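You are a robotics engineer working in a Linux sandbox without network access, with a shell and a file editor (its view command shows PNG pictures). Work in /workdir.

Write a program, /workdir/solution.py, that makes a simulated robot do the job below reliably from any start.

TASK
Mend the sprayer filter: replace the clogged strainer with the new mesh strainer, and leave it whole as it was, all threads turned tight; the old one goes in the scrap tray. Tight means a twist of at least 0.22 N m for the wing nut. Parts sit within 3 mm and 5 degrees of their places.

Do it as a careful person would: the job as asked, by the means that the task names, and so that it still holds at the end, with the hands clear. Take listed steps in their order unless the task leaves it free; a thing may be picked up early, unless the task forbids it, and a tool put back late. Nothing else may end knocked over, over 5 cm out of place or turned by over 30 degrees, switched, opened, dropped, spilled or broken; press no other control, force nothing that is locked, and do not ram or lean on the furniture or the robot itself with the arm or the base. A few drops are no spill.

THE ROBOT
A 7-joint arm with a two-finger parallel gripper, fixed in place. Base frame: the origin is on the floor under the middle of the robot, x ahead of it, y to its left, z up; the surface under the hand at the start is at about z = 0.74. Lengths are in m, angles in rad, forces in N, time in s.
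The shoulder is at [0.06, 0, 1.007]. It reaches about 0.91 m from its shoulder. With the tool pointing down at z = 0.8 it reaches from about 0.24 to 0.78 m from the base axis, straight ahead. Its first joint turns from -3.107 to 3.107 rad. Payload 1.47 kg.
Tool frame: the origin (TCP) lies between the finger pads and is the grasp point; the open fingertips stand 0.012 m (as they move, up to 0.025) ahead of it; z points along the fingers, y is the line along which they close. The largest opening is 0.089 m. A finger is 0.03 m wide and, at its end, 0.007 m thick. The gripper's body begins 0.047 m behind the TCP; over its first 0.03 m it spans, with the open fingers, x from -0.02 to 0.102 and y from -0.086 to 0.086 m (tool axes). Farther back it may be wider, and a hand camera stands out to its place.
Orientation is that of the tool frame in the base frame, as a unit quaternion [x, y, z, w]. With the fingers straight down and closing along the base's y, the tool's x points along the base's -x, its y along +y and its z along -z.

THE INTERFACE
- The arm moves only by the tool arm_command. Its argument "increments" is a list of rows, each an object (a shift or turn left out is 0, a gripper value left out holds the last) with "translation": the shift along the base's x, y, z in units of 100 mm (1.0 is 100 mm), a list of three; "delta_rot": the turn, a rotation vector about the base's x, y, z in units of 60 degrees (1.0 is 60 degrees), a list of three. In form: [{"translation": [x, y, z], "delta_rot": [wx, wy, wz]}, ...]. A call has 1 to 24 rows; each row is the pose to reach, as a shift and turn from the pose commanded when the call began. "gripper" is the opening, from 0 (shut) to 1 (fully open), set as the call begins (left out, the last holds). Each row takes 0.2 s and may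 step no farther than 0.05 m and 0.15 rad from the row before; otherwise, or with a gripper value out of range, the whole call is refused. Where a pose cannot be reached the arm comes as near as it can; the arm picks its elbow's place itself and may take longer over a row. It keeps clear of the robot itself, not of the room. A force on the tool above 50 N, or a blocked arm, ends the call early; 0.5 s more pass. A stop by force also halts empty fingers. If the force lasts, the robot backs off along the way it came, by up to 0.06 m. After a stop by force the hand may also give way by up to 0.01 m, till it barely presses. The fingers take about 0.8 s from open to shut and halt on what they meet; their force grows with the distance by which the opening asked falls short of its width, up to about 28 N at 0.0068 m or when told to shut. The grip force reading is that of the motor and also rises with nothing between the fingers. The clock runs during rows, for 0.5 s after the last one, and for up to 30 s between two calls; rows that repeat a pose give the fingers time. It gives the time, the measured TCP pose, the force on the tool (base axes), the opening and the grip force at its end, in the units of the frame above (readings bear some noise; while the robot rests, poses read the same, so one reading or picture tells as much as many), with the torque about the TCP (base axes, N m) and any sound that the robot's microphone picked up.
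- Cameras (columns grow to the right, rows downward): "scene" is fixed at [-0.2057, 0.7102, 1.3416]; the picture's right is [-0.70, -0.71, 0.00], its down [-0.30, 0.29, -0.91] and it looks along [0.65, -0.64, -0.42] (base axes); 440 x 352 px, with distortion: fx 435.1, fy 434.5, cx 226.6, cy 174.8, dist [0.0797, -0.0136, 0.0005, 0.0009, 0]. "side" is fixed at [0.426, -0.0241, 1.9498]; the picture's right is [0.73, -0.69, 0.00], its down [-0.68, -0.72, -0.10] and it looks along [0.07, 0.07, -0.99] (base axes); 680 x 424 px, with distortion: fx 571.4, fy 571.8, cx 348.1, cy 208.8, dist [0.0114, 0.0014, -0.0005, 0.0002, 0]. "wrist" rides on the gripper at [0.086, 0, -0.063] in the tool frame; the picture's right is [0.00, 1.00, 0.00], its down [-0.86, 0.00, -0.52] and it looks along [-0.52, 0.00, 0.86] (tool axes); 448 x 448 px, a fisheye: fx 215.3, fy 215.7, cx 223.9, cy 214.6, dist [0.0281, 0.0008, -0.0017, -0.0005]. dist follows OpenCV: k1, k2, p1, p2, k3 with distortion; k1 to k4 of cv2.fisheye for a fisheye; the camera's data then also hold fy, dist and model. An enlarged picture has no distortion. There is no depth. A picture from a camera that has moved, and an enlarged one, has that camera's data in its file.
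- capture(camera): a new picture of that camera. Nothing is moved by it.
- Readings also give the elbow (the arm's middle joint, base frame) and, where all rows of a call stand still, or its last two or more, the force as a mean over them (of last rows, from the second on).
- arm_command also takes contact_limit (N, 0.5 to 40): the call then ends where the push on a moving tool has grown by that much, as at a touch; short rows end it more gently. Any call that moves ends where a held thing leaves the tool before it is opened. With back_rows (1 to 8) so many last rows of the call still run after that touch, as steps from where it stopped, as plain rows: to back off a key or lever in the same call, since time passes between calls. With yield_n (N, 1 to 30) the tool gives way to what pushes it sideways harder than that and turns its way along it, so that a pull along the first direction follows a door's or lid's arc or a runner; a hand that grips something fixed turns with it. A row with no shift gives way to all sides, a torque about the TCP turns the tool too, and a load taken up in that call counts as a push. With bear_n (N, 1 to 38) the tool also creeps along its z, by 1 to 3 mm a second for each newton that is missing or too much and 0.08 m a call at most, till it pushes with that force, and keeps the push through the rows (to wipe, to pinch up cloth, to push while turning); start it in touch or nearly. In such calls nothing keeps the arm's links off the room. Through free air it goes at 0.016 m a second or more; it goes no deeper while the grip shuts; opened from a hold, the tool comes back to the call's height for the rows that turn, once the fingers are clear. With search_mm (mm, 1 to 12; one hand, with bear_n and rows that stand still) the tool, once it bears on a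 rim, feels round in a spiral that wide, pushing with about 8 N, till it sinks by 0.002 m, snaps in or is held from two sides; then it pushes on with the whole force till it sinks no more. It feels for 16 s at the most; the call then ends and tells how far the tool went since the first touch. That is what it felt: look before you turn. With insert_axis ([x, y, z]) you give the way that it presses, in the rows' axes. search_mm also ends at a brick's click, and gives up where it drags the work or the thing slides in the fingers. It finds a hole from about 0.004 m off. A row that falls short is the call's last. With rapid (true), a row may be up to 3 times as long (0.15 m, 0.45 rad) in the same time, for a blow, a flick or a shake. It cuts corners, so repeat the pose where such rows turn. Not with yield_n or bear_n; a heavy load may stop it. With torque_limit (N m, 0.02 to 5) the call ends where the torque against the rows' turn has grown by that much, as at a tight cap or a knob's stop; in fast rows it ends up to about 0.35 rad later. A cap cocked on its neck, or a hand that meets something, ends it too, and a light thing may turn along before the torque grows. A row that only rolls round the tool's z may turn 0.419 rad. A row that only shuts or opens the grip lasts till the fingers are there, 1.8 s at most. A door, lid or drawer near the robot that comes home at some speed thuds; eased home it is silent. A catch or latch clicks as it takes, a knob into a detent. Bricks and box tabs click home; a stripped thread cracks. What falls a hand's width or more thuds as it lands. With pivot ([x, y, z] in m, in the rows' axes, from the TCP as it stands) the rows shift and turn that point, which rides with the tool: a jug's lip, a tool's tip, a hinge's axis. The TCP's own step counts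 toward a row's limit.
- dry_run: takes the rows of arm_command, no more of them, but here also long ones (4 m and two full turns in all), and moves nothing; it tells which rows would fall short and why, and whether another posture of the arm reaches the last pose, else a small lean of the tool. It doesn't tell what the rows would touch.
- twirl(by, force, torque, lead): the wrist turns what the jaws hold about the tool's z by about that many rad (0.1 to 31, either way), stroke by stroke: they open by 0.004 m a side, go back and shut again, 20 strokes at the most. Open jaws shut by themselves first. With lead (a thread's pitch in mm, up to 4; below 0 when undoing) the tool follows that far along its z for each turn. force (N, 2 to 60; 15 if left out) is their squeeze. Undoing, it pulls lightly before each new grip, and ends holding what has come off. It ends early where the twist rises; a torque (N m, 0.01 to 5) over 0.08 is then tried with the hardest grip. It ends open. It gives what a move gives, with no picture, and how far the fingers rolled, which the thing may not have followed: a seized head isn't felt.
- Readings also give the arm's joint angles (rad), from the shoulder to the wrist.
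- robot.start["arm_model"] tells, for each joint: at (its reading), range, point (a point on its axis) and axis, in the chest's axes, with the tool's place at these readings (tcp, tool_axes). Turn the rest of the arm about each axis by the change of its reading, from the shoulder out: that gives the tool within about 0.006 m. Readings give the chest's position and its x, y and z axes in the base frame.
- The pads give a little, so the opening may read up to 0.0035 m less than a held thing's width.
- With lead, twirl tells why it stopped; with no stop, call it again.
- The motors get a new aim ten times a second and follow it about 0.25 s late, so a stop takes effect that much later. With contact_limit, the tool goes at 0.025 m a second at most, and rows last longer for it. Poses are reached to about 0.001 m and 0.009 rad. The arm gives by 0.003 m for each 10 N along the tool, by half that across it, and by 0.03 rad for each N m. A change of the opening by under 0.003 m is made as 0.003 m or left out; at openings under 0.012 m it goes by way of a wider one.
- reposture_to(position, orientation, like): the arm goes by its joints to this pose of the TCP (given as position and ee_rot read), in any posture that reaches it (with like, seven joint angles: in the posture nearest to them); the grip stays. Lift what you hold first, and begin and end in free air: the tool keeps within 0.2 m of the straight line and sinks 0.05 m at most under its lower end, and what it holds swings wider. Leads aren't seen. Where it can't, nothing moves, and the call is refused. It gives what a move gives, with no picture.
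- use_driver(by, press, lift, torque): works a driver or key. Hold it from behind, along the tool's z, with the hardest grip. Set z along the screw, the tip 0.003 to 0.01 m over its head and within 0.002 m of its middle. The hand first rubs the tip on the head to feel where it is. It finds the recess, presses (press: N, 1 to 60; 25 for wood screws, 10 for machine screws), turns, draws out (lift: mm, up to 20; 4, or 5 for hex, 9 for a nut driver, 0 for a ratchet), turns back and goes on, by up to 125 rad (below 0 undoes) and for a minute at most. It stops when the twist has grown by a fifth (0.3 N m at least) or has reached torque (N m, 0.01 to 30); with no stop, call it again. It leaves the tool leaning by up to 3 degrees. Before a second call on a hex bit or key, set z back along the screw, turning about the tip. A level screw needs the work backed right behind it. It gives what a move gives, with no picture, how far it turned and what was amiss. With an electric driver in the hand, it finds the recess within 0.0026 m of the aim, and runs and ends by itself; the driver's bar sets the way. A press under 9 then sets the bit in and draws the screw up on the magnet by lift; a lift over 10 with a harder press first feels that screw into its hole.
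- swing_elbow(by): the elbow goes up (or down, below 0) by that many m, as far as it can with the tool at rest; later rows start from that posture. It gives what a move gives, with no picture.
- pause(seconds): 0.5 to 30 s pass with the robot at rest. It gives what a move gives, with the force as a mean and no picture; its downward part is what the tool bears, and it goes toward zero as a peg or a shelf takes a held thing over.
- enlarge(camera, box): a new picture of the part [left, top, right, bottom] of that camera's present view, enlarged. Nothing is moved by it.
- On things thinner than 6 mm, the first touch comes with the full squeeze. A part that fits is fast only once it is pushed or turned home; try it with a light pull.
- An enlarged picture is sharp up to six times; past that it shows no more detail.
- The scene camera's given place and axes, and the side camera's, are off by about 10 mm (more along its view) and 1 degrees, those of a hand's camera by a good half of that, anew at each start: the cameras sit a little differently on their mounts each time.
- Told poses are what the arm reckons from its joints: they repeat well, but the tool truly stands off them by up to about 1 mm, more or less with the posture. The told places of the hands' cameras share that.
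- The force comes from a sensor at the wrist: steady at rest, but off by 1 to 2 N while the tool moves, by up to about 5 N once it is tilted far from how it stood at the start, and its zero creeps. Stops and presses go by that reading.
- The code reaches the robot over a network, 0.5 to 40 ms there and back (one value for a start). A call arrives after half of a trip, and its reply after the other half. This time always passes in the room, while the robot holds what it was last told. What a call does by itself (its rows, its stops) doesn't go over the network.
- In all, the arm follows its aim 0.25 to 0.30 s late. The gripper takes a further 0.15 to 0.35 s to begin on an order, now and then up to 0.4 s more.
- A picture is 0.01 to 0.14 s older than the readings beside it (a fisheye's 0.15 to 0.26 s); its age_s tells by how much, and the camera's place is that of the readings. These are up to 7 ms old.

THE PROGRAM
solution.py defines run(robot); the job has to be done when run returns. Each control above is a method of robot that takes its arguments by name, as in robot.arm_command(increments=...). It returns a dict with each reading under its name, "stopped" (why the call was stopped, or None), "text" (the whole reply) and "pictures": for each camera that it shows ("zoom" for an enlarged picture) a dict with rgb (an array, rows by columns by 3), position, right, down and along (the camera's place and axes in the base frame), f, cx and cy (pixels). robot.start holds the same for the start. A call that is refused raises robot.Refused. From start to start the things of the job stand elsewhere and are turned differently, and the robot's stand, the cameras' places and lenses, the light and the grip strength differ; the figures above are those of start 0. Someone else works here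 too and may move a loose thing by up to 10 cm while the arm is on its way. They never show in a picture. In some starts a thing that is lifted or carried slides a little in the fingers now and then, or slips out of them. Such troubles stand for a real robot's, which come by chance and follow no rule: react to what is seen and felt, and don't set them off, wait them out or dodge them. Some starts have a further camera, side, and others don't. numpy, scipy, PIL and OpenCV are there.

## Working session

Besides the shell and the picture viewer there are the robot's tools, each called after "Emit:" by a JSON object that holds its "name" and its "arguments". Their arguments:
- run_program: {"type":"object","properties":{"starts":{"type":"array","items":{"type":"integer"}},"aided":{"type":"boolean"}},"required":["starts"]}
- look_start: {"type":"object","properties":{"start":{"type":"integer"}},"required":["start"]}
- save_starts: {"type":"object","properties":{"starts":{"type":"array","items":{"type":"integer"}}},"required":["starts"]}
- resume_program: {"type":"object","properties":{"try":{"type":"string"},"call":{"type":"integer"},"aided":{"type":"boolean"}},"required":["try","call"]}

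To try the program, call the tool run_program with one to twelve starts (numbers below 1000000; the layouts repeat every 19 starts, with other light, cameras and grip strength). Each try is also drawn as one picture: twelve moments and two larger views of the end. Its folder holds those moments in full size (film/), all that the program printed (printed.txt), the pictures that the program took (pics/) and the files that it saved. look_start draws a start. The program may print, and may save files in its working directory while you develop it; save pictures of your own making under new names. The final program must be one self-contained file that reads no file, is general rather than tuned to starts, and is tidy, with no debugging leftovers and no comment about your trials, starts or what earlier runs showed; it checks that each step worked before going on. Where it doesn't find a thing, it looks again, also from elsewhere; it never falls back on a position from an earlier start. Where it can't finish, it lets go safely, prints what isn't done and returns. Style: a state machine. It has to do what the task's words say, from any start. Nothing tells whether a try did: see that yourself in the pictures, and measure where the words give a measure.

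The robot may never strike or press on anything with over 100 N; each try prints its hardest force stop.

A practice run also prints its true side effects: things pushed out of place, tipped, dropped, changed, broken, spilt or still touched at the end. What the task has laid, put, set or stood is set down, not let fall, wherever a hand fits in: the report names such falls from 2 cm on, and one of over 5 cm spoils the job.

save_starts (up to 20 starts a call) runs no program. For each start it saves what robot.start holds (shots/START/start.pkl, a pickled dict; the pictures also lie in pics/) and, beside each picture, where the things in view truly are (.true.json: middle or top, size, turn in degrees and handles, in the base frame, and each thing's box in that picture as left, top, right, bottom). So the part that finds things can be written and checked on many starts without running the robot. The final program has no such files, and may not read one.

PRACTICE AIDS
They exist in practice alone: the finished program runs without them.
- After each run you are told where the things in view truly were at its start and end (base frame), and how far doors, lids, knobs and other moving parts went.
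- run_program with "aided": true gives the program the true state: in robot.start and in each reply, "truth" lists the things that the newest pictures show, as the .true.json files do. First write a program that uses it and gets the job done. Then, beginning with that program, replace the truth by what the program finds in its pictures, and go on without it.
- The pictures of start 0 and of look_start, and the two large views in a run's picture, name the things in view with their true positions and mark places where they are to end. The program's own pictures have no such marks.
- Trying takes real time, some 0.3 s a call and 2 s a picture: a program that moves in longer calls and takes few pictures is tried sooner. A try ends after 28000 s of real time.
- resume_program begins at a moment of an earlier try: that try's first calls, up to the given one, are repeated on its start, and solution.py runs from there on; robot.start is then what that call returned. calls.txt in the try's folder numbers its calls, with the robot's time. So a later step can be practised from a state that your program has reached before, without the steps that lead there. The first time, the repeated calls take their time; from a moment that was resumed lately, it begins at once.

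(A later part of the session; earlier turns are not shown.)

```bash
cd /workdir && cat src/60_job.py
```

```text
# ---------------------------------------------------------------- the job

PITCH = 1.25 * MM
THREAD_TOP = 173.5 * MM
TIGHT = 0.38
NUT_OPENING = 0.05
NUT_HOLD = Pose(UP * WING_NUT.top.along, FINGERS_DOWN)
SURVEY_VIEWS = [(0.36, 0, 1.2, 2.7), (0.45, 0.6, 1.2, 2.2), (0.58, 0.45, 1.12, 0.9),
                (0.5, 0, 1.2, 0), (0.58, -0.45, 1.12, -0.9), (0.45, -0.6, 1.2, -2.2)]
CALIBRATION_VIEWS = [(0.04, -0.7), (0.04, 2.3), (-0.04, 3.8), (-0.04, 0.8)]
MOUNT_FREEDOM = [0.006] * 3 + [0.01] * 3
LOOKING_HEIGHT = 0.31

State = enum.Enum("State", "SURVEY CALIBRATE MAP CHOOSE UNSCREW PICK PARK SCRAP FIT RUN_DOWN TIGHTEN "
                           "RECOVER SEEK INSPECT GIVE_UP LEAVE DONE")


class Surprise(Exception):
    """Something is not where it was thought to be."""


class Stuck(Exception):
    """A step cannot be done."""


class Job:
    """The state machine. Each state is the method of its name, and returns the next state.

    part is the part in work and errand the state that it is bound for. While it is carried, hold is its
    pose in the tool frame, and square tells that it sits there truly enough to be fitted.
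    """

    def __init__(self, robot):
        self.arm = Arm(robot)
        self.scene = Scene()
        self.views = []
        self.part = self.errand = self.hold = None
        self.square = self.tight = False
        self.reason = None
        self.tries = collections.Counter()

    def run(self):
        state = State.SURVEY
        while state is not State.DONE:
            try:
                state = getattr(self, state.name.lower())()
            except (Slipped, Surprise, Stuck, self.arm.robot.Refused) as trouble:
                state = self.after(state, trouble)

    def after(self, state, trouble):
        """The state that deals with a trouble met in another."""
        if self.reason:
            return State.LEAVE if state is State.GIVE_UP else State.DONE
        if isinstance(trouble, (Slipped, Surprise)):
            return State.RECOVER if isinstance(trouble, Slipped) else State.SEEK
        self.reason = str(trouble)
        return State.GIVE_UP

    def attempt(self, step, limit):
        """Counts a try at a step with the present part."""
        self.tries[step, self.part] += 1
        if self.tries[step, self.part] > limit:
            raise Stuck(f"could not {step} the {self.part.kind.name}")

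    # ---- getting to know the bench

    def survey(self):
        """Finds the filter and takes pictures of the table from all round it."""
        arm = self.arm
        under = np.array([*arm.pose.p[:2], TABLE])
        view = arm.view(arm.lens)
        arm.calibration.wood = table_colour(view, under)
        fit = search(FILTER, [view], TABLE, under, 1.5)
        arm.unwind(tool_pose(at_polar(0.4, azimuth(under), 1.2), azimuth(under)))
        for angle in (0, 0.7, -0.7, 1.4, -1.4):
            if fit is None:
                arm.follow(arc(arm.aim, tool_pose(at_polar(0.4, angle, 1.2), angle + 2.7)))
                fit = search(FILTER, [arm.photo()], TABLE, under, 1.5)
        if fit is None:
            raise Stuck("the filter is nowhere to be seen")
        self.views = self.tour(azimuth(fit.pose.p))
        fit = fit_shape(CLOSED_FILTER, fit.pose, self.views, [0.01, 0.01, 0, 0, 0, 0.03], (12, 8, 5, 3), MOUNT_FREEDOM)
        arm.calibration.mount = fit.mount
        self.scene.place_filter(fit.pose)
        return State.CALIBRATE

    def tour(self, angle):
        views = []
        for radius, aside, z, swing in SURVEY_VIEWS:
            self.travel(tool_pose(at_polar(radius, angle + aside, z), angle + aside + swing))
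            views.append(self.arm.photo())
        return views

    def calibrate(self):
        """Fits the filter's pose and the camera's mount together, and feels the filter's height."""
        arm, scene = self.arm, self.scene
        base = scene.base
        arm.follow(arc(arm.aim, tool_pose(base([0, 0, 0.33]), base.yaw - 0.7)))
        views = []
        for x, heading in CALIBRATION_VIEWS:
            arm.follow(arc(arm.aim, tool_pose(base([x, 0, 0.295]), base.yaw + heading)))
            views.append(arm.close_up(base(CLOSED_FILTER.corners), 1.05))
        freedom = [0.004, 0.004, 0.002, 0, 0, 0.02]
        fit = fit_shape(CLOSED_FILTER, base, views + self.views, freedom, (16, 8, 5, 3), MOUNT_FREEDOM)
        arm.calibration.mount = fit.mount
        arm.follow(arc(arm.aim, tool_pose(fit.pose([0, 0, 0.27]), fit.pose.yaw)))
        gap = self.touch(fit.pose(UP * BAR_TOP), fit.pose.yaw)
        arm.shift(0.04 * UP)
        if abs(gap) > 6 * MM:
            raise Stuck("the filter's top is not where it shows")
        freedom[2] = 0
        base = fit.pose.shifted(gap * UP)
        fit = fit_shape(CLOSED_FILTER, base, views + self.views, freedom, (6, 4, 3), MOUNT_FREEDOM)
        arm.calibration.mount = fit.mount
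        scene.place_filter(fit.pose)
        return State.MAP

    def map(self):
        """Finds the new strainer and the tray, and maps what else stands on the table."""
        scene = self.scene
        for thing in (scene.new, scene.tray):
            fit = search(thing.kind, self.views, scene.level, scene.base.p, 1.0)
            for aside in (0.5, -0.5):
                if fit is None:
                    self.arm.move(Pose([*self.arm.aim.p[:2], 1.12], self.arm.aim.R))
                    fit = search(thing.kind, self.tour(azimuth(scene.base.p) + aside), scene.level, scene.base.p, 1.0)
            if fit is None:
                raise Stuck(f"the {thing.kind.name} is nowhere to be seen")
            thing.pose = fit.pose
        scene.bench = Bench(scene.base.p, self.views, scene.shapes(tray=TRAY))
        return State.CHOOSE

    # ---- choosing the next errand

    def choose(self):
        """Goes on with the part in hand, or else takes the next one; what sits over that comes off first."""
        scene = self.scene
        if any(thing.lost for thing in scene.loose):
            return State.SEEK
        if self.hold:
            return State.PARK if self.errand is State.FIT and not self.square else self.errand
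        wanted = next((part for part in scene.assembly if not part.seated), None) if scene.scrapped else scene.old
        if wanted is None:
            return State.INSPECT if self.tight else State.TIGHTEN
        buried = wanted is not scene.old or scene.on_filter(wanted)
        over = [part for part in scene.stack if buried and part.storey > wanted.storey and scene.on_filter(part)]
        self.part = over[0] if over else wanted
        self.errand = State.PARK if over else State.SCRAP if wanted is scene.old else State.FIT
        return State.UNSCREW if scene.on_stud(self.part) else State.PICK

    # ---- moves and looks that several states share

    def travel(self, goal, opening=None):
        """Goes to a tool pose over everything on the way, opening the fingers meanwhile; low down it feels its way."""
        arm, scene = self.arm, self.scene
        if scene.bench is None:
            arm.follow(arc(arm.aim, goal))
            return
        widest = max(arm.width, opening or 0)
        leaning = max(lean_of(arm.aim), lean_of(goal)) > 0.3
        points = np.vstack([hand_points(0), hand_points(widest / 2), hand_points(widest, leaning)])
        if self.hold:
            points = np.vstack([points, self.hold(self.part.kind.shape.points[::6])])
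        way = scene.route(arm.aim, goal, points)
        high = [tool(points)[:, 2].min() > scene.level + Bench.HEADROOM - 0.01 for tool in way]
        cut = max((number + 1 for number in np.flatnonzero(high)), default=0)
        options = {} if opening is None else {"gripper": opening / FULL_OPENING}
        if not (arm.follow(way[:cut], **options) and arm.follow(way[cut:], contact_limit=8, **options)):
            self.balk(goal)

    def balk(self, pose):
        """Lifts the hand off something unforeseen, and shuns the pose that led to it."""
        self.scene.balked.append(pose)
        self.arm.shift(0.04 * UP, 0.01)
        raise Surprise

    def overhead(self, point, swing):
        """The tool pose for looking down on a point."""
        position = at_polar(np.clip(radius_of(point), 0.3, 0.6), azimuth(point), self.scene.level + LOOKING_HEIGHT)
        return tool_pose(position, azimuth(point) + swing)

    def look_round(self, point, look):
        """Pictures of a place from three sides."""
        views = []
        for swing in np.copysign(2.1, swing_of(self.arm.aim)) * np.array([1, 0, -1]):
            self.travel(self.overhead(point, swing))
            views.append(look())
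        return views

    def touch(self, point, heading):
        """Brings the shut fingers down on a point from above; tells how much higher they met something."""
        arm = self.arm
        if arm.width > 2 * MM:
            arm.grip(0)
        goal = tool_pose(point + UP * fingertip(0), heading)
        if arm.move(goal.shifted(0.008 * UP), 0.005, contact_limit=4):
            arm.move(goal.shifted(-0.008 * UP), 0.002, contact_limit=3)
        return arm.pose.p[2] - goal.p[2]

    def press_home(self, part, heading):
        """Feels the top of a part that was just fitted, pressing ever harder while it stands high."""
        top = part.pose(UP * part.kind.height)
        gap = self.touch(top, heading)
        for depth in (5 * MM, 8 * MM, 11 * MM):
            if 0.8 * MM < gap < 7 * MM:
                self.arm.shift(-(gap + depth) * UP, 0.002)
                self.arm.shift((gap + depth + 0.005) * UP)
                gap = self.touch(top, heading)
        self.arm.shift(0.03 * UP)
        return abs(gap) < 1.6 * MM


    def sight(self, thing):
        """Takes a close look at a thing where it should be, and corrects its place."""
        kind, covers = thing.kind, self.scene.shapes(without=thing)
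        view = self.arm.close_up(thing.corners, 1.5)
        pose = aligned(kind, thing.pose, view, 1.6)
        fit, free = (refine(kind, pose, [view], 3 * MM, loose, covers) for loose in (False, True))
        if self.scene.on_stud(thing) or (free.quality > fit.quality + 0.1 and thing is not self.scene.tray):
            fit = free
        examined, thing.examined = thing.examined, False
        if fit.quality > SEEN:
            self.scene.place(thing, fit.pose)
        elif not examined:
            thing.lost = True
            raise Surprise


    def check_hold(self):
        """Looks at how the part sits in the fingers; tells whether it has shifted there."""
        kind, arm = self.part.kind, self.arm
        slid = self.hold.shifted(0.012 * UP)
        view = arm.close_up(arm.pose(np.vstack([self.hold(kind.shape.corners), slid(kind.shape.corners)])), 1.4)
        fit = in_hand(kind, self.hold, view.seen_from(arm.pose))
        shift = fit.pose(self.hold.inverse()(PADS)) - PADS
        swing = angle_between(fit.pose.R[:, 2], self.hold.R[:, 2])
        shifted = fit.quality > SEEN and (np.linalg.norm(shift) > 4 * MM or swing > 0.09)
        if shifted:
            self.hold, self.square = fit.pose, False
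        elif kind is WING_NUT:
            self.hold = Pose(self.hold.p, self.hold.R @ about_z((self.hold.inverse() @ fit.pose).yaw))
        return shifted

    def let_go(self, pose, seated):
        """Opens the fingers and draws them clear of the part, which stays at the pose."""
        part, arm = self.part, self.arm
        arm.grip(arm.width + 0.014)
        part.pose, part.seated, self.hold = pose, seated, None
        arm.move(part.hover(arm.aim), 0.012)

    def set_down(self, goal, level):
        """Lowers the held part to a tool pose, at which it should meet a level top, and lets it go there.

        If the top keeps coming at another height, it is the hold that is amiss: then the part is let go all
        the same, and looked for afterwards.
        """
        arm, part, kind = self.arm, self.part, self.part.kind
        self.travel(goal.shifted(0.045 * UP))
        if self.check_hold():
            return
        if arm.move(goal.shifted(0.006 * UP), 0.005, contact_limit=4):
            arm.move(goal.shifted(-0.015 * UP), 0.0015, contact_limit=2.5)
        amiss = abs(arm.pose.p[2] - goal.p[2]) > 6 * MM
        self.tries["land"] = self.tries["land"] + 1 if amiss else 0
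        if 0 < self.tries["land"] < 3:
            self.balk(goal)
        pose = arm.pose @ self.hold
        self.let_go(kind.settled(pose, 0 if pose.tilt < kind.steady + 0.1 else kind.nearest_tilt(pose), level), False)
        part.lost = amiss

    # ---- carrying parts

    def pick(self):
        """Looks at the part, takes it and lifts it."""
        arm, scene, part = self.arm, self.scene, self.part
        to_stand = self.errand is not State.SCRAP
        self.attempt("pick up", 16)
        self.travel(part.hover(scene.grasp(part, to_stand)), part.grip.opening)
        self.sight(part)
        grasp = scene.grasp(part, to_stand)
        hover = part.hover(grasp)
        if apart(arm.aim, hover, 0.01, 0.3) or abs(arm.width - part.grip.opening) > 4 * MM:
            self.travel(hover, part.grip.opening)
        arm.settle(hover)
        arm.move(grasp, 0.004, contact_limit=5)
        missed = grasp.inverse()(arm.pose.p) * [1, 0, 1]
        if missed[2] > -3 * MM:
            arm.grip(0)
            if abs(arm.width - part.grip.width) < (2.5 if part.upright else 4) * MM:
                return self.lift(part.hold_in(grasp).shifted(-missed), part.pose.tilt < 0.001)
            arm.grip(part.grip.opening)
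        arm.move(hover, 0.012)
        scene.balked.append(hover)
        part.lost = True
        return State.SEEK

    def lift(self, hold, square):
        """Lifts the gripped part off the table, or clear of the studs."""
        arm, scene, part = self.arm, self.scene, self.part
        rise = scene.level + CLEAR_OF_STUDS - part.corners[:, 2].min() if scene.on_filter(part) else 0.02
        self.hold, self.square, arm.load = hold, square, arm.width
        part.pose, part.seated = None, False
        arm.shift(rise * UP, 0.01)
        self.check_hold()
        return State.CHOOSE

    def park(self):
        """Puts the held part on the table, upright if the hold allows."""
        self.attempt("put down", 12)
        goal = self.scene.parking(self.part, self.hold, self.arm.width)
        if goal is None:
            raise Stuck(f"there is no room for the {self.part.kind.name}")
        self.set_down(goal, self.scene.level)
        return State.CHOOSE

    def scrap(self):
        """Looks at the tray and puts the old strainer in."""
        scene = self.scene
        self.attempt("scrap", 8)
        self.travel(self.overhead(scene.tray.middle, 0))
        self.sight(scene.tray)
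        goal = scene.scrapping(self.hold, self.arm.width)
        if goal is None:
            raise Stuck("the tray is out of reach")
        self.set_down(goal, scene.level + 4 * MM)
        return State.CHOOSE

    def fit(self):
        """Puts the held part on the filter, and feels that it is home."""
        arm, scene, part = self.arm, self.scene, self.part
        self.attempt("fit", 6)
        is_nut = part in scene.nuts
        seat = scene.base @ part.seat
        heading = scene.base.yaw + math.pi * (is_nut or math.cos(self.hold.yaw) < 0)
        seat = seat @ Pose(R=about_z(heading - (seat @ self.hold.inverse()).yaw))
        if is_nut:
            seat = seat.shifted(UP * (THREAD_TOP - part.seat.p[2]))
        goal = seat @ self.hold.inverse()
        foot = seat.p[2] - scene.level
        clear, mouth = (goal.shifted(UP * (height - foot)) for height in (CLEAR_OF_STUDS, part.mouth + 4 * MM))
        self.travel(clear)
        if self.check_hold():
            return State.CHOOSE
        arm.settle(clear.shifted(-0.012 * UP))
        if arm.move(mouth, 0.005, contact_limit=5):
            arm.settle(mouth)
        if not self.insert(goal, 2 * MM if is_nut else 5.8 * MM):
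            arm.move(Pose([*arm.aim.p[:2], clear.p[2]], arm.aim.R), 0.01)
            self.square = False
        elif is_nut:
            return State.RUN_DOWN
        else:
            self.let_go(seat, seated=True)
            part.seated = self.press_home(part, heading)
            part.lost = not part.seated
        return State.CHOOSE

    def insert(self, goal, slack):
        """Lowers the held part to within slack of its seat; where it catches, goes the way that it is pushed."""
        arm = self.arm
        arm.rest()
        free, aside = arm.force, np.zeros(3)
        for count in range(16):
            arm.move(goal.shifted(aside - 4 * MM * UP), 0.002, contact_limit=3)
            height = arm.pose.p[2]
            if height < goal.p[2] + 1.5 * MM:
                return True
            arm.shift(-2.5 * MM * UP)
            arm.rest()
            push = (arm.force - free) * [1, 1, 0]
            if arm.pose.p[2] < height - 1.2 * MM:
                aside += push / 6000
                continue
            if height < goal.p[2] + slack:
                arm.shift(2 * MM * UP)
                return True
            spiral = about_z(2.4 * count) @ [0.8 * MM * math.sqrt(count + 1), 0, 0]
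            aside = aside + 0.9 * MM * unit(push) if np.linalg.norm(push) > 1.5 else spiral
            arm.move(Pose([*arm.aim.p[:2], height + 3 * MM], arm.aim.R))
            arm.move(Pose([*(goal.p + aside)[:2], height + 3 * MM], goal.R))
        return False

    # ---- the wing nuts

    def nut_grasp(self, nut, way):
        """The tool pose along a nut's wings that leaves the wrist room to turn it that way (1 undoes)."""
        stud = self.scene.stud_near(nut.pose.p)
        swing = wrap(way * (nut.pose.yaw - azimuth(stud)) + math.pi / 2 - 0.45, math.pi) - math.pi / 2 + 0.45
        return tool_pose([*stud[:2], nut.pose.p[2] + WING_NUT.top.along], azimuth(stud) + way * swing)

    def reach_nut(self, nut, way):
        """Looks at a nut on its stud and brings the open fingers round it."""
        self.travel(nut.hover(self.nut_grasp(nut, way)), NUT_OPENING)
        self.sight(nut)
        grasp = self.nut_grasp(nut, way)
        self.arm.follow(arc(self.arm.aim, nut.hover(grasp)))
        self.arm.move(grasp, 0.004, contact_limit=5)

    def leave_nut(self, nut):
        self.arm.grip(NUT_OPENING)
        self.arm.move(nut.hover(self.arm.aim))

    def grip_nut(self, nut, way):
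        """Rolls the open fingers back along the nut's wings and shuts them."""
        arm = self.arm
        grasp = self.nut_grasp(nut, way)
        angle = swing_of(grasp) - swing_of(arm.aim)
        if abs(angle) > 0.05:
            arm.roll(angle)
        arm.settle(grasp)
        arm.grip(0)
        if abs(arm.width - WING_NUT.top.width) > 3 * MM:
            self.leave_nut(nut)
            nut.lost = True
            raise Surprise

    def turn_nut(self, nut, angle, **options):
        """Turns the gripped nut along its thread, anticlockwise above zero."""
        before = swing_of(self.arm.pose)
        done = self.arm.roll(angle, angle * PITCH / (2 * math.pi), **options)
        turned = swing_of(self.arm.pose) - before
        nut.pose = Pose(nut.pose.p + UP * turned * PITCH / (2 * math.pi), about_z(self.arm.pose.yaw))
        return done

    def comes_off(self):
        """Whether the gripped nut follows a light pull."""
        arm = self.arm
        height = arm.pose.p[2]
        arm.shift(4 * MM * UP)
        if arm.pose.p[2] > height + 2.6 * MM:
            return True
        arm.shift(-4 * MM * UP)
        return False

    def unscrew(self):
        """Undoes the nut by half turns till it comes off."""
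        arm, nut = self.arm, self.part
        self.attempt("undo", 5)
        self.tight = False
        for stroke in range(24):
            if stroke < 2:
                self.reach_nut(nut, 1)
            self.grip_nut(nut, 1)
            self.turn_nut(nut, math.pi / 2 - swing_of(arm.aim))
            if nut.pose.p[2] > self.scene.level + THREAD_TOP - 2 * MM and self.comes_off():
                return self.lift(NUT_HOLD, True)
            arm.grip(NUT_OPENING)
        return State.UNSCREW

    def run_down(self):
        """Screws the nut that was just put on down to a little over its seat, and tries that it has taken."""
        arm, nut = self.arm, self.part
        nut.pose = Pose(self.scene.base(nut.seat.p * [1, 1, 0] + UP * THREAD_TOP), about_z(arm.pose.yaw))
        nut.seated, self.hold, arm.load = True, None, None
        for stroke in range(11):
            if stroke:
                arm.grip(NUT_OPENING)
                self.grip_nut(nut, -1)
            self.turn_nut(nut, -math.pi / 2 - swing_of(arm.aim), torque_limit=0.25)
            if stroke == 3 and self.comes_off():
                return self.lift(NUT_HOLD, False)
        self.leave_nut(nut)
        return State.CHOOSE

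    def tighten(self):
        """Turns the nuts by turns, so that the bar stays level, till both hold the twist down on the bar."""
        scene = self.scene
        self.part, held = scene.nuts[0], 0
        self.attempt("tighten", 5)
        for nut in scene.nuts * 16:
            held = held + 1 if self.tighten_nut(nut) else 0
            if held == 3:
                break
        for nut in scene.nuts:
            nut.seated = nut.pose.p[2] < scene.level + BAR_TOP + 3 * MM
        self.tight = held == 3
        return State.CHOOSE

    def tighten_nut(self, nut):
        """One stroke of half a turn at most; tells whether it ended at the full twist."""
        arm = self.arm
        self.reach_nut(nut, -1)
        arm.rest()
        idle = arm.torque[2]
        self.grip_nut(nut, -1)
        twist = 0.0
        if not self.turn_nut(nut, max(-math.pi, -1.6 - swing_of(arm.aim)), step=0.14, torque_limit=0.1):
            while twist < TIGHT and swing_of(arm.aim) > -2.7:
                self.turn_nut(nut, -0.07 if twist < 0.28 else -0.04)
                twist = arm.torque[2] - idle
        self.leave_nut(nut)
        return twist >= TIGHT

    # ---- troubles

    def recover(self):
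        """After a slip: goes on if the fingers still hold the part, or else counts it as lost."""
        arm, part = self.arm, self.part
        arm.grip(0)
        if arm.width > 2.5 * MM:
            arm.load, self.square = arm.width, False
            self.check_hold()
        else:
            part.pose, part.lost, self.hold = arm.pose @ self.hold, True, None
        return State.CHOOSE

    def seek(self):
        """Looks from all sides for what is lost, and for anything else round there that has moved."""
        arm, scene = self.arm, self.scene
        self.tries["seek"] += 1
        if self.tries["seek"] > 24:
            raise Stuck("things keep turning up out of place")
        lost = next((thing for thing in scene.loose if thing.lost), None)
        centre = lost.middle if lost else arm.pose.p
        views = self.look_round(centre, arm.photo)
        if lost:
            self.find(lost, views)
        for thing in scene.loose:
            near = thing.pose and np.linalg.norm((thing.middle - centre)[:2]) < 0.3
            if near and thing is not lost and not scene.shows(thing, views):
                fit = scene.locate(thing, views, 0.2)
                if fit and fit.quality > 0.5:
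                    scene.place(thing, fit.pose)
        return State.CHOOSE

    def find(self, thing, views):
        """Makes sure of a lost thing's place: by the pictures at hand, else by a tour of the whole table."""
        scene, mirages = self.scene, []
        for count in range(6):
            if count in (2, 4):
                views = self.tour(azimuth(scene.base.p if count == 2 else thing.middle))
            fit = scene.locate(thing, views, 0.45 if count < 2 else 1.5, mirages)
            if fit:
                mirages.append(fit.pose(thing.kind.middle))
                corners = fit.pose(thing.kind.shape.corners)
                close_ups = self.look_round(mirages[-1], functools.partial(self.arm.close_up, corners, 1.8))
                fit = examine(thing.kind, fit.pose, close_ups, scene.shapes(without=thing))
                if fit.quality > SEEN:
                    scene.place(thing, fit.pose)
                    thing.examined = True
                    return
        raise Stuck(f"the {thing.kind.name} is nowhere to be seen")

    # ---- the ends

    def inspect(self):
        """Sees that the old strainer is still in the tray, and leaves the hand high over it."""
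        scene = self.scene
        self.travel(self.overhead(scene.tray.middle, 0))
        self.sight(scene.tray)
        self.sight(scene.old)
        if not scene.scrapped:
            return State.CHOOSE
        print("The filter is mended.")
        return State.DONE

    def give_up(self):
        """Tells what is left undone, and puts down what is held."""
        scene = self.scene
        undone = [] if scene.scrapped else ["the clogged strainer is not in the tray"]
        undone += [f"the {part.kind.name} is not in its place" for part in scene.assembly if not part.seated]
        undone += [] if self.tight else ["the wing nuts are not tightened"]
        print(f"Not done, because {self.reason}: {'; '.join(undone) or 'the last look is missing'}.")
        for _ in range(3):
            goal = self.hold and scene.parking(self.part, self.hold, self.arm.width)
            if goal:
                self.set_down(goal, scene.level)
        return State.LEAVE

    def leave(self):
        """Lets go, only once what is still held bears on something, and lifts the hand."""
        arm = self.arm
        arm.load = None
        if self.hold:
            arm.shift((self.scene.level - arm.aim.p[2]) * UP, 0.005, contact_limit=4)
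        arm.grip(arm.width + 0.014)
        arm.shift(max(TABLE + LOOKING_HEIGHT - arm.aim.p[2], 0) * UP)
        return State.DONE


def run(robot):
    Job(robot).run()
```

```bash
cd /workdir && cat src/00_head.py src/10_geometry.py src/20_shapes.py src/37_kinds.py
```

```text
"""Mends the sprayer filter: takes it apart, scraps the clogged strainer, fits the new one, closes it.

The parts are known by their shapes and colours. Their places are found by fitting these shapes to the
hand camera's pictures, before every grip and again while they are held. The job itself is the state
machine in class Job.
"""
import collections
import copy
import enum
import functools
import math

import cv2
import numpy as np
from scipy import ndimage
from scipy.spatial import ConvexHull
from scipy.spatial.transform import Rotation

# ---------------------------------------------------------------- geometry

UP = np.array([0.0, 0.0, 1.0])
MM = 0.001


def unit(v):
    return v / (np.linalg.norm(v, axis=-1, keepdims=True) + 1e-12)


def wrap(angle, period=2 * math.pi):
    return (angle + period / 2) % period - period / 2


def turn(vector):
    return Rotation.from_rotvec(vector).as_matrix()


def about_x(angle):
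    return turn([angle, 0, 0])


def about_y(angle):
    return turn([0, angle, 0])


def about_z(angle):
    return turn([0, 0, angle])


class Pose:
    """A rigid placement: x -> R x + p."""

    def __init__(self, p=(0, 0, 0), R=None):
        self.p = np.array(p, float)
        self.R = np.eye(3) if R is None else np.array(R, float)

    def __matmul__(self, other):
        return Pose(self.R @ other.p + self.p, self.R @ other.R)

    def __call__(self, points):
        return np.asarray(points) @ self.R.T + self.p

    def inverse(self):
        return Pose(-self.R.T @ self.p, self.R.T)

    def shifted(self, shift):
        return Pose(self.p + shift, self.R)

    def nudged(self, step):
        """Shifted by step[:3] and turned about its own origin by step[3:], in the outer axes."""
        return Pose(self.p + step[:3], turn(step[3:]) @ self.R)

    @property
    def yaw(self):
        return math.atan2(self.R[1, 0], self.R[0, 0])

    @property
    def tilt(self):
        return angle_between(self.R[:, 2], UP)


def apart(one, other, distance, angle):
    """Whether two poses differ by more than a distance or an angle."""
    return np.linalg.norm(one.p - other.p) > distance or Rotation.from_matrix(one.R @ other.R.T).magnitude() > angle


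def angle_between(one, other):
    return math.acos(np.clip(unit(one) @ unit(other), -1, 1))


def righting(axis, tilt):
    """The least turn that brings an axis to a tilt from the vertical."""
    return turn(unit(np.cross(axis, UP)) * (angle_between(axis, UP) - tilt))


class Solid:
    """A convex solid: its corners, face planes and edges with the normals on their two sides."""

    def __init__(self, corners, colour=None):
        self.corners = np.array(corners, float)
        self.colour = colour
        hull = ConvexHull(self.corners)
        self.planes = np.unique(hull.equations.round(7), axis=0)
        self.triangles, self.normals = self.corners[hull.simplices], hull.equations[:, :3]
        self.edges = []
        for face, (simplex, neighbours) in enumerate(zip(hull.simplices, hull.neighbors)):
            for k, other in enumerate(neighbours):
                one, two = hull.equations[face, :3], hull.equations[other, :3]
                if other > face and one @ two < 0.99999:
                    ends = self.corners[np.delete(simplex, k)]
                    self.edges.append((ends[0], ends[1], one, two, one @ two < 0.6))

    def scatter(self, density):
        """Points strewn over the faces, so many to the square metre, and their normals."""
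        first, second, third = self.triangles.transpose(1, 0, 2)
        areas = np.linalg.norm(np.cross(second - first, third - first), axis=1) / 2
        chance = np.random.default_rng(0)
        faces = chance.choice(len(areas), math.ceil(areas.sum() * density), p=areas / areas.sum())
        shares = chance.dirichlet([1, 1, 1], len(faces))
        return (self.triangles[faces] * shares[..., None]).sum(axis=1), self.normals[faces]

    def hides(self, points, eye):
        """Which points have this solid between them and the eye."""
        height = points @ self.planes[:, :3].T + self.planes[:, 3] + 0.25 * MM
        rate = (eye - points) @ self.planes[:, :3].T
        with np.errstate(divide="ignore", invalid="ignore"):
            crossing = -height / rate
        enter = np.where(rate < 0, crossing, 0).max(axis=1)
        leave = np.where(rate >= 0, crossing, 1).min(axis=1)
        return enter < leave

    def distance(self, points):
        """A lower bound of the points' distance from the solid; below zero inside it."""
        return (points @ self.planes[:, :3].T + self.planes[:, 3]).max(axis=1)


def circle(radius, z, x=0.0, y=0.0, count=32):
    angles = np.arange(count) * 2 * math.pi / count
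    return MM * np.column_stack([x + radius * np.cos(angles), y + radius * np.sin(angles), np.full(count, z)])


def lathe(profile, colour=None, x=0.0, y=0.0):
    """A turned solid from (radius, z) pairs in mm."""
    return Solid(np.vstack([circle(radius, z, x, y) for radius, z in profile]), colour)


def block(xs, ys, zs, colour=None):
    """A box from its limits in mm."""
    return Solid([(x * MM, y * MM, z * MM) for x in xs for y in ys for z in zs], colour)


class Shape:
    """Solids with rims (radius, z, x, y, facing) drawn on them, and points along all their edges."""

    def __init__(self, solids, rims=(), spacing=1.5):
        self.solids, self.rims = list(solids), list(rims)
        self.corners = np.vstack([solid.corners for solid in self.solids])
        edges = [edge for solid in self.solids for edge in solid.edges]
        for radius, z, x, y, facing in rims:
            ring = circle(radius, z, x, y)
            edges += [(a, b, facing * UP, facing * UP, True) for a, b in zip(ring, np.roll(ring, 1, axis=0))]
        samples = []
        for a, b, one, two, sharp in edges:
            count = max(1, round(np.linalg.norm(b - a) / (spacing * MM)))
            along = unit(b - a)
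            samples += [(*(a + (b - a) * (k + 0.5) / count), *along, *one, *two, sharp) for k in range(count)]
        table = np.array(samples, float)
        self.points, self.tangents = table[:, 0:3], table[:, 3:6]
        self.sides = table[:, 6:9], table[:, 9:12]
        self.sharp = table[:, 12] > 0

    def hides(self, points, eye):
        hidden = np.zeros(len(points), bool)
        for solid in self.solids:
            hidden |= solid.hides(points, eye)
        return hidden

    def distance(self, points):
        return np.min([solid.distance(points) for solid in self.solids], axis=0)

    def hidden(self, points, pose, eye, covers):
        """Which of its own points are behind the shape itself or one of the covers (shape, pose)."""
        hidden = self.hides(points, pose.inverse()(eye))
        for shape, place in covers:
            back = place.inverse()
            hidden |= shape.hides(back(pose(points)), back(eye))
        return hidden

    def outline(self, pose, eye, covers=()):
        """The edge points (own frame) and tangents that show from the eye."""
        one, two = (((pose.inverse()(eye) - self.points) * side).sum(axis=1) > 0 for side in self.sides)
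        chosen = np.flatnonzero((one ^ two) | (self.sharp & one))
        chosen = chosen[~self.hidden(self.points[chosen], pose, eye, covers)]
        return self.points[chosen], self.tangents[chosen]

    def paint(self):
        """Points on the coloured faces but not in their holes, with their normals and colours."""
        solids = [solid for solid in self.solids if solid.colour]
        density = 900 / np.ptp(self.corners, axis=0).max() ** 2 / len(solids) ** 0.5
        strewn = [solid.scatter(density) for solid in solids]
        points, normals = (np.vstack(column) for column in zip(*strewn))
        colours = np.concatenate([[solid.colour] * len(spots) for solid, (spots, _) in zip(solids, strewn)])
        keep = np.ones(len(points), bool)
        for radius, z, x, y, _ in self.rims:
            offset = points / MM - [x, y, z]
            keep &= (np.hypot(offset[:, 0], offset[:, 1]) > radius) | (np.abs(offset[:, 2]) > 0.5)
        return points[keep], normals[keep], colours[keep]

    def skin(self, pose, eye, covers=()):
        """The painted points (own frame) that face the eye, and their colours."""
        points, normals, colours = self.paint
        chosen = np.flatnonzero((unit(pose.inverse()(eye) - points) * normals).sum(axis=1) > 0.4)
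        chosen = chosen[::len(chosen) // 150 + 1]
        chosen = chosen[~self.hidden(points[chosen], pose, eye, covers)]
        return points[chosen], colours[chosen]
# ---------------------------------------------------------------- shapes (mm, origin at the foot)

STUD = 48
STUD_TOP = 182.5 * MM
BAR_TOP = 166 * MM


def wing(side):
    profile = [(6.6, 11.6), (9.0, 1.0), (18.8, 9.8), (20.4, 22.8), (18.0, 24.6), (12.2, 25.4)]
    return Solid([(side * x * MM, y * MM, z * MM) for x, z in profile for y in (-2.1, 2.1)], "brass")


def strainer_shape(ring_colour, mesh_colour):
    return Shape([lathe([(14, 0), (14, 7.2)], ring_colour), lathe([(14, 68.8), (14, 76)], ring_colour),
                  lathe([(13.4, 7.2), (13.4, 68.8)], mesh_colour)], [(10.5, 76, 0, 0, 1), (10.5, 0, 0, 0, -1)])


def tray_shape():
    corners = [circle(11, z, x, y, 16) for x in (-74, 74) for y in (-54, 54) for z in (0, 40)]
    return Shape([Solid(np.vstack(corners), "red")], spacing=4)


NUT = Shape([lathe([(9.2, 0), (9.2, 11.6)], "brass"), wing(1), wing(-1)],
            [(4.3, 11.6, 0, 0, 1), (4.3, 0, 0, 0, -1)], spacing=1)
BAR = Shape([block((-64, 64), (-13, 13), (0, 12), "green")],
            [(4.85, z, x, 0, facing) for x in (-STUD, STUD) for z, facing in ((12, 1), (0, -1))])
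HOUSING = Shape([lathe([(25.2, 0), (25.2, 104.6)]), lathe([(25.2, 104.6), (24.1, 106.8), (21.5, 108)], "steel")],
                [(24.1, 106.8, 0, 0, 1), (22.4, 0, 0, 0, -1)], spacing=2)
STOPPER = Shape([lathe([(9, 0), (10.3, 2), (10.3, 8)], "black"), lathe([(15, 8), (15, 11)], "black"),
                 lathe([(8.9, 11), (8.9, 23.8), (7.7, 25)], "black")], spacing=1)
NEW_STRAINER = strainer_shape("blue", None)
OLD_STRAINER = strainer_shape("beige", "beige")
TRAY = tray_shape()
TRAY_WALLS = Shape([*(block((x, x + 6), (-65, 65), (0, 40)) for x in (-85, 79)),
                    *(block((-85, 85), (y, y + 6), (0, 40)) for y in (-65, 59)),
                    block((-85, 85), (-65, 65), (0, 3))], spacing=20)

SCREW_RIMS = [(3.9, 5.3, x, y, 1) for x in (-86, 86) for y in (-46, 46)]
BODY_SOLIDS = [block((-99, 99), (-59, 59), (0, 5), "green"), block((-62.5, 62.5), (-34, 34), (5, 46)),
               *(lathe([(4, 46), (4, 180.8), (2.95, 182.3)], x=x) for x in (-STUD, STUD))]
HOSE_TAILS = [block((-74, 74), (-10, 10), (15, 35)), block((-95, 95), (-6, 6), (19, 31))]
SPIGOT = [lathe([(21.4, 46), (21.4, 52)]), lathe([(9.3, 52), (9.3, 96), (5.5, 101)])]
BARE_FILTER = Shape([*BODY_SOLIDS, *HOSE_TAILS, *SPIGOT], spacing=10)
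CLOSED_FILTER = Shape([*BODY_SOLIDS, lathe([(25.2, 46), (25.2, 150.6), (24.1, 152.8), (21.5, 154)]),
                       block((-64, 64), (-13, 13), (154, 166), "green")], SCREW_RIMS, spacing=2)


def fingertip(opening):
    """How far the fingertips stand ahead of the TCP; they swing back as they open."""
    return MM * np.interp(opening / MM, [0, 19, 28, 40, 51, 70, 89], [24.2, 25.1, 24.8, 24.1, 22.5, 18.6, 12.2])


@functools.cache
def finger_shape(opening):
    """Pads, links and palm in the tool frame."""
    tip, half = fingertip(opening) / MM, opening / MM / 2
    pad = [(half, tip), (half + 7, tip), (half, tip - 40), (half + 14, tip - 40)]
    link = [(half + 3, tip - 36), (half + 20, tip - 36), (10, -47), (46 + 0.85 * half, -47), (46 + 0.85 * half, -72)]
    solids = [Solid([(x * MM, side * y * MM, z * MM) for y, z in profile for x in (-15, 15)])
              for profile in (pad, link) for side in (-1, 1)]
    palm = [(x * a * MM, y * MM, z * MM) for a, z in ((21, -47), (40, -100)) for x in (-1, 1) for y in (-43, 43)]
    return Shape([*solids, Solid(palm)], spacing=8)


HAND_BODY = Shape([block((38, 102), (-24, 24), (-100, -53)), block((-58, -20), (-23, 23), (-120, -78)),
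                   block((-42, 42), (-45, 45), (-290, -100))], spacing=12)
WRIST_JOINTS = Shape([lathe([(125, -300), (125, -200)]), lathe([(80, -300), (80, -200)])], spacing=25)
class Grip:
    """How a part is taken (mm): how far along it, how wide it is there, and the opening to go in with.

    For a standing part, along is the TCP's place. For a lying one it is the place that the pads meet, and
    depth how far under the part's axis they reach.
    """

    def __init__(self, along, width, opening, depth=0):
        self.along, self.width, self.opening, self.depth = along * MM, width * MM, opening * MM, depth * MM


class PartKind(Kind):
    """A kind of loose part, its grips from the top and from the side, and the tilt from which it rights itself."""

    def __init__(self, *kind, top, side, steady, reversible=False):
        super().__init__(*kind)
        self.top, self.side, self.steady, self.reversible = top, side, steady, reversible
        self.reversal = Pose(UP * self.height, about_x(math.pi))


STRAINER_HANDLING = {"top": Grip(84, 28, 50), "side": Grip(54, 27, 46, 12), "steady": 0.15, "reversible": True}
FILTER = Kind("filter", CLOSED_FILTER, "green", [(0, 0, 30)], 9000, math.pi)
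SCRAP_TRAY = Kind("scrap tray", TRAY, "red", [(0, 0, 25)], 22000, math.pi)
MESH_STRAINER = PartKind("mesh strainer", NEW_STRAINER, "blue", [(0, 0, 73), (0, 0, 3)], 400, 0, (0, 90),
                         **STRAINER_HANDLING)
CLOGGED_STRAINER = PartKind("clogged strainer", OLD_STRAINER, "beige", [(0, 0, 73), (0, 0, 38)], 900, 0, (0, 90),
                            **STRAINER_HANDLING)
STRAINER_STOPPER = PartKind("stopper", STOPPER, "black", [(0, 0, 14)], 700, 0, (0, 58, 117, 180),
                            top=Grip(38, 17.8, 40), side=Grip(9.5, 30, 48, 11), steady=0.4)
FILTER_HOUSING = PartKind("housing", HOUSING, "steel", [(0, 0, 107), (0, 0, 54)], 1700, 0, (0, 90, 180),
                          top=Grip(98, 50.7, 74), side=Grip(80, 50.7, 70, 15), steady=0.15)
CLAMP_BAR = PartKind("clamp bar", BAR, "green", [(0, 0, 10)], 3300, math.pi, (0, 90),
                     top=Grip(26.8, 26, 48), side=Grip(6, 12, 30, -4), steady=0.9, reversible=True)
WING_NUT = PartKind("wing nut", NUT, "brass", [(0, 0, 12)], 520, math.pi, (0, 90, 117),
                    top=Grip(27.5, 18.5, 36), side=Grip(20, 39.5, 56, 8), steady=0.55)
```

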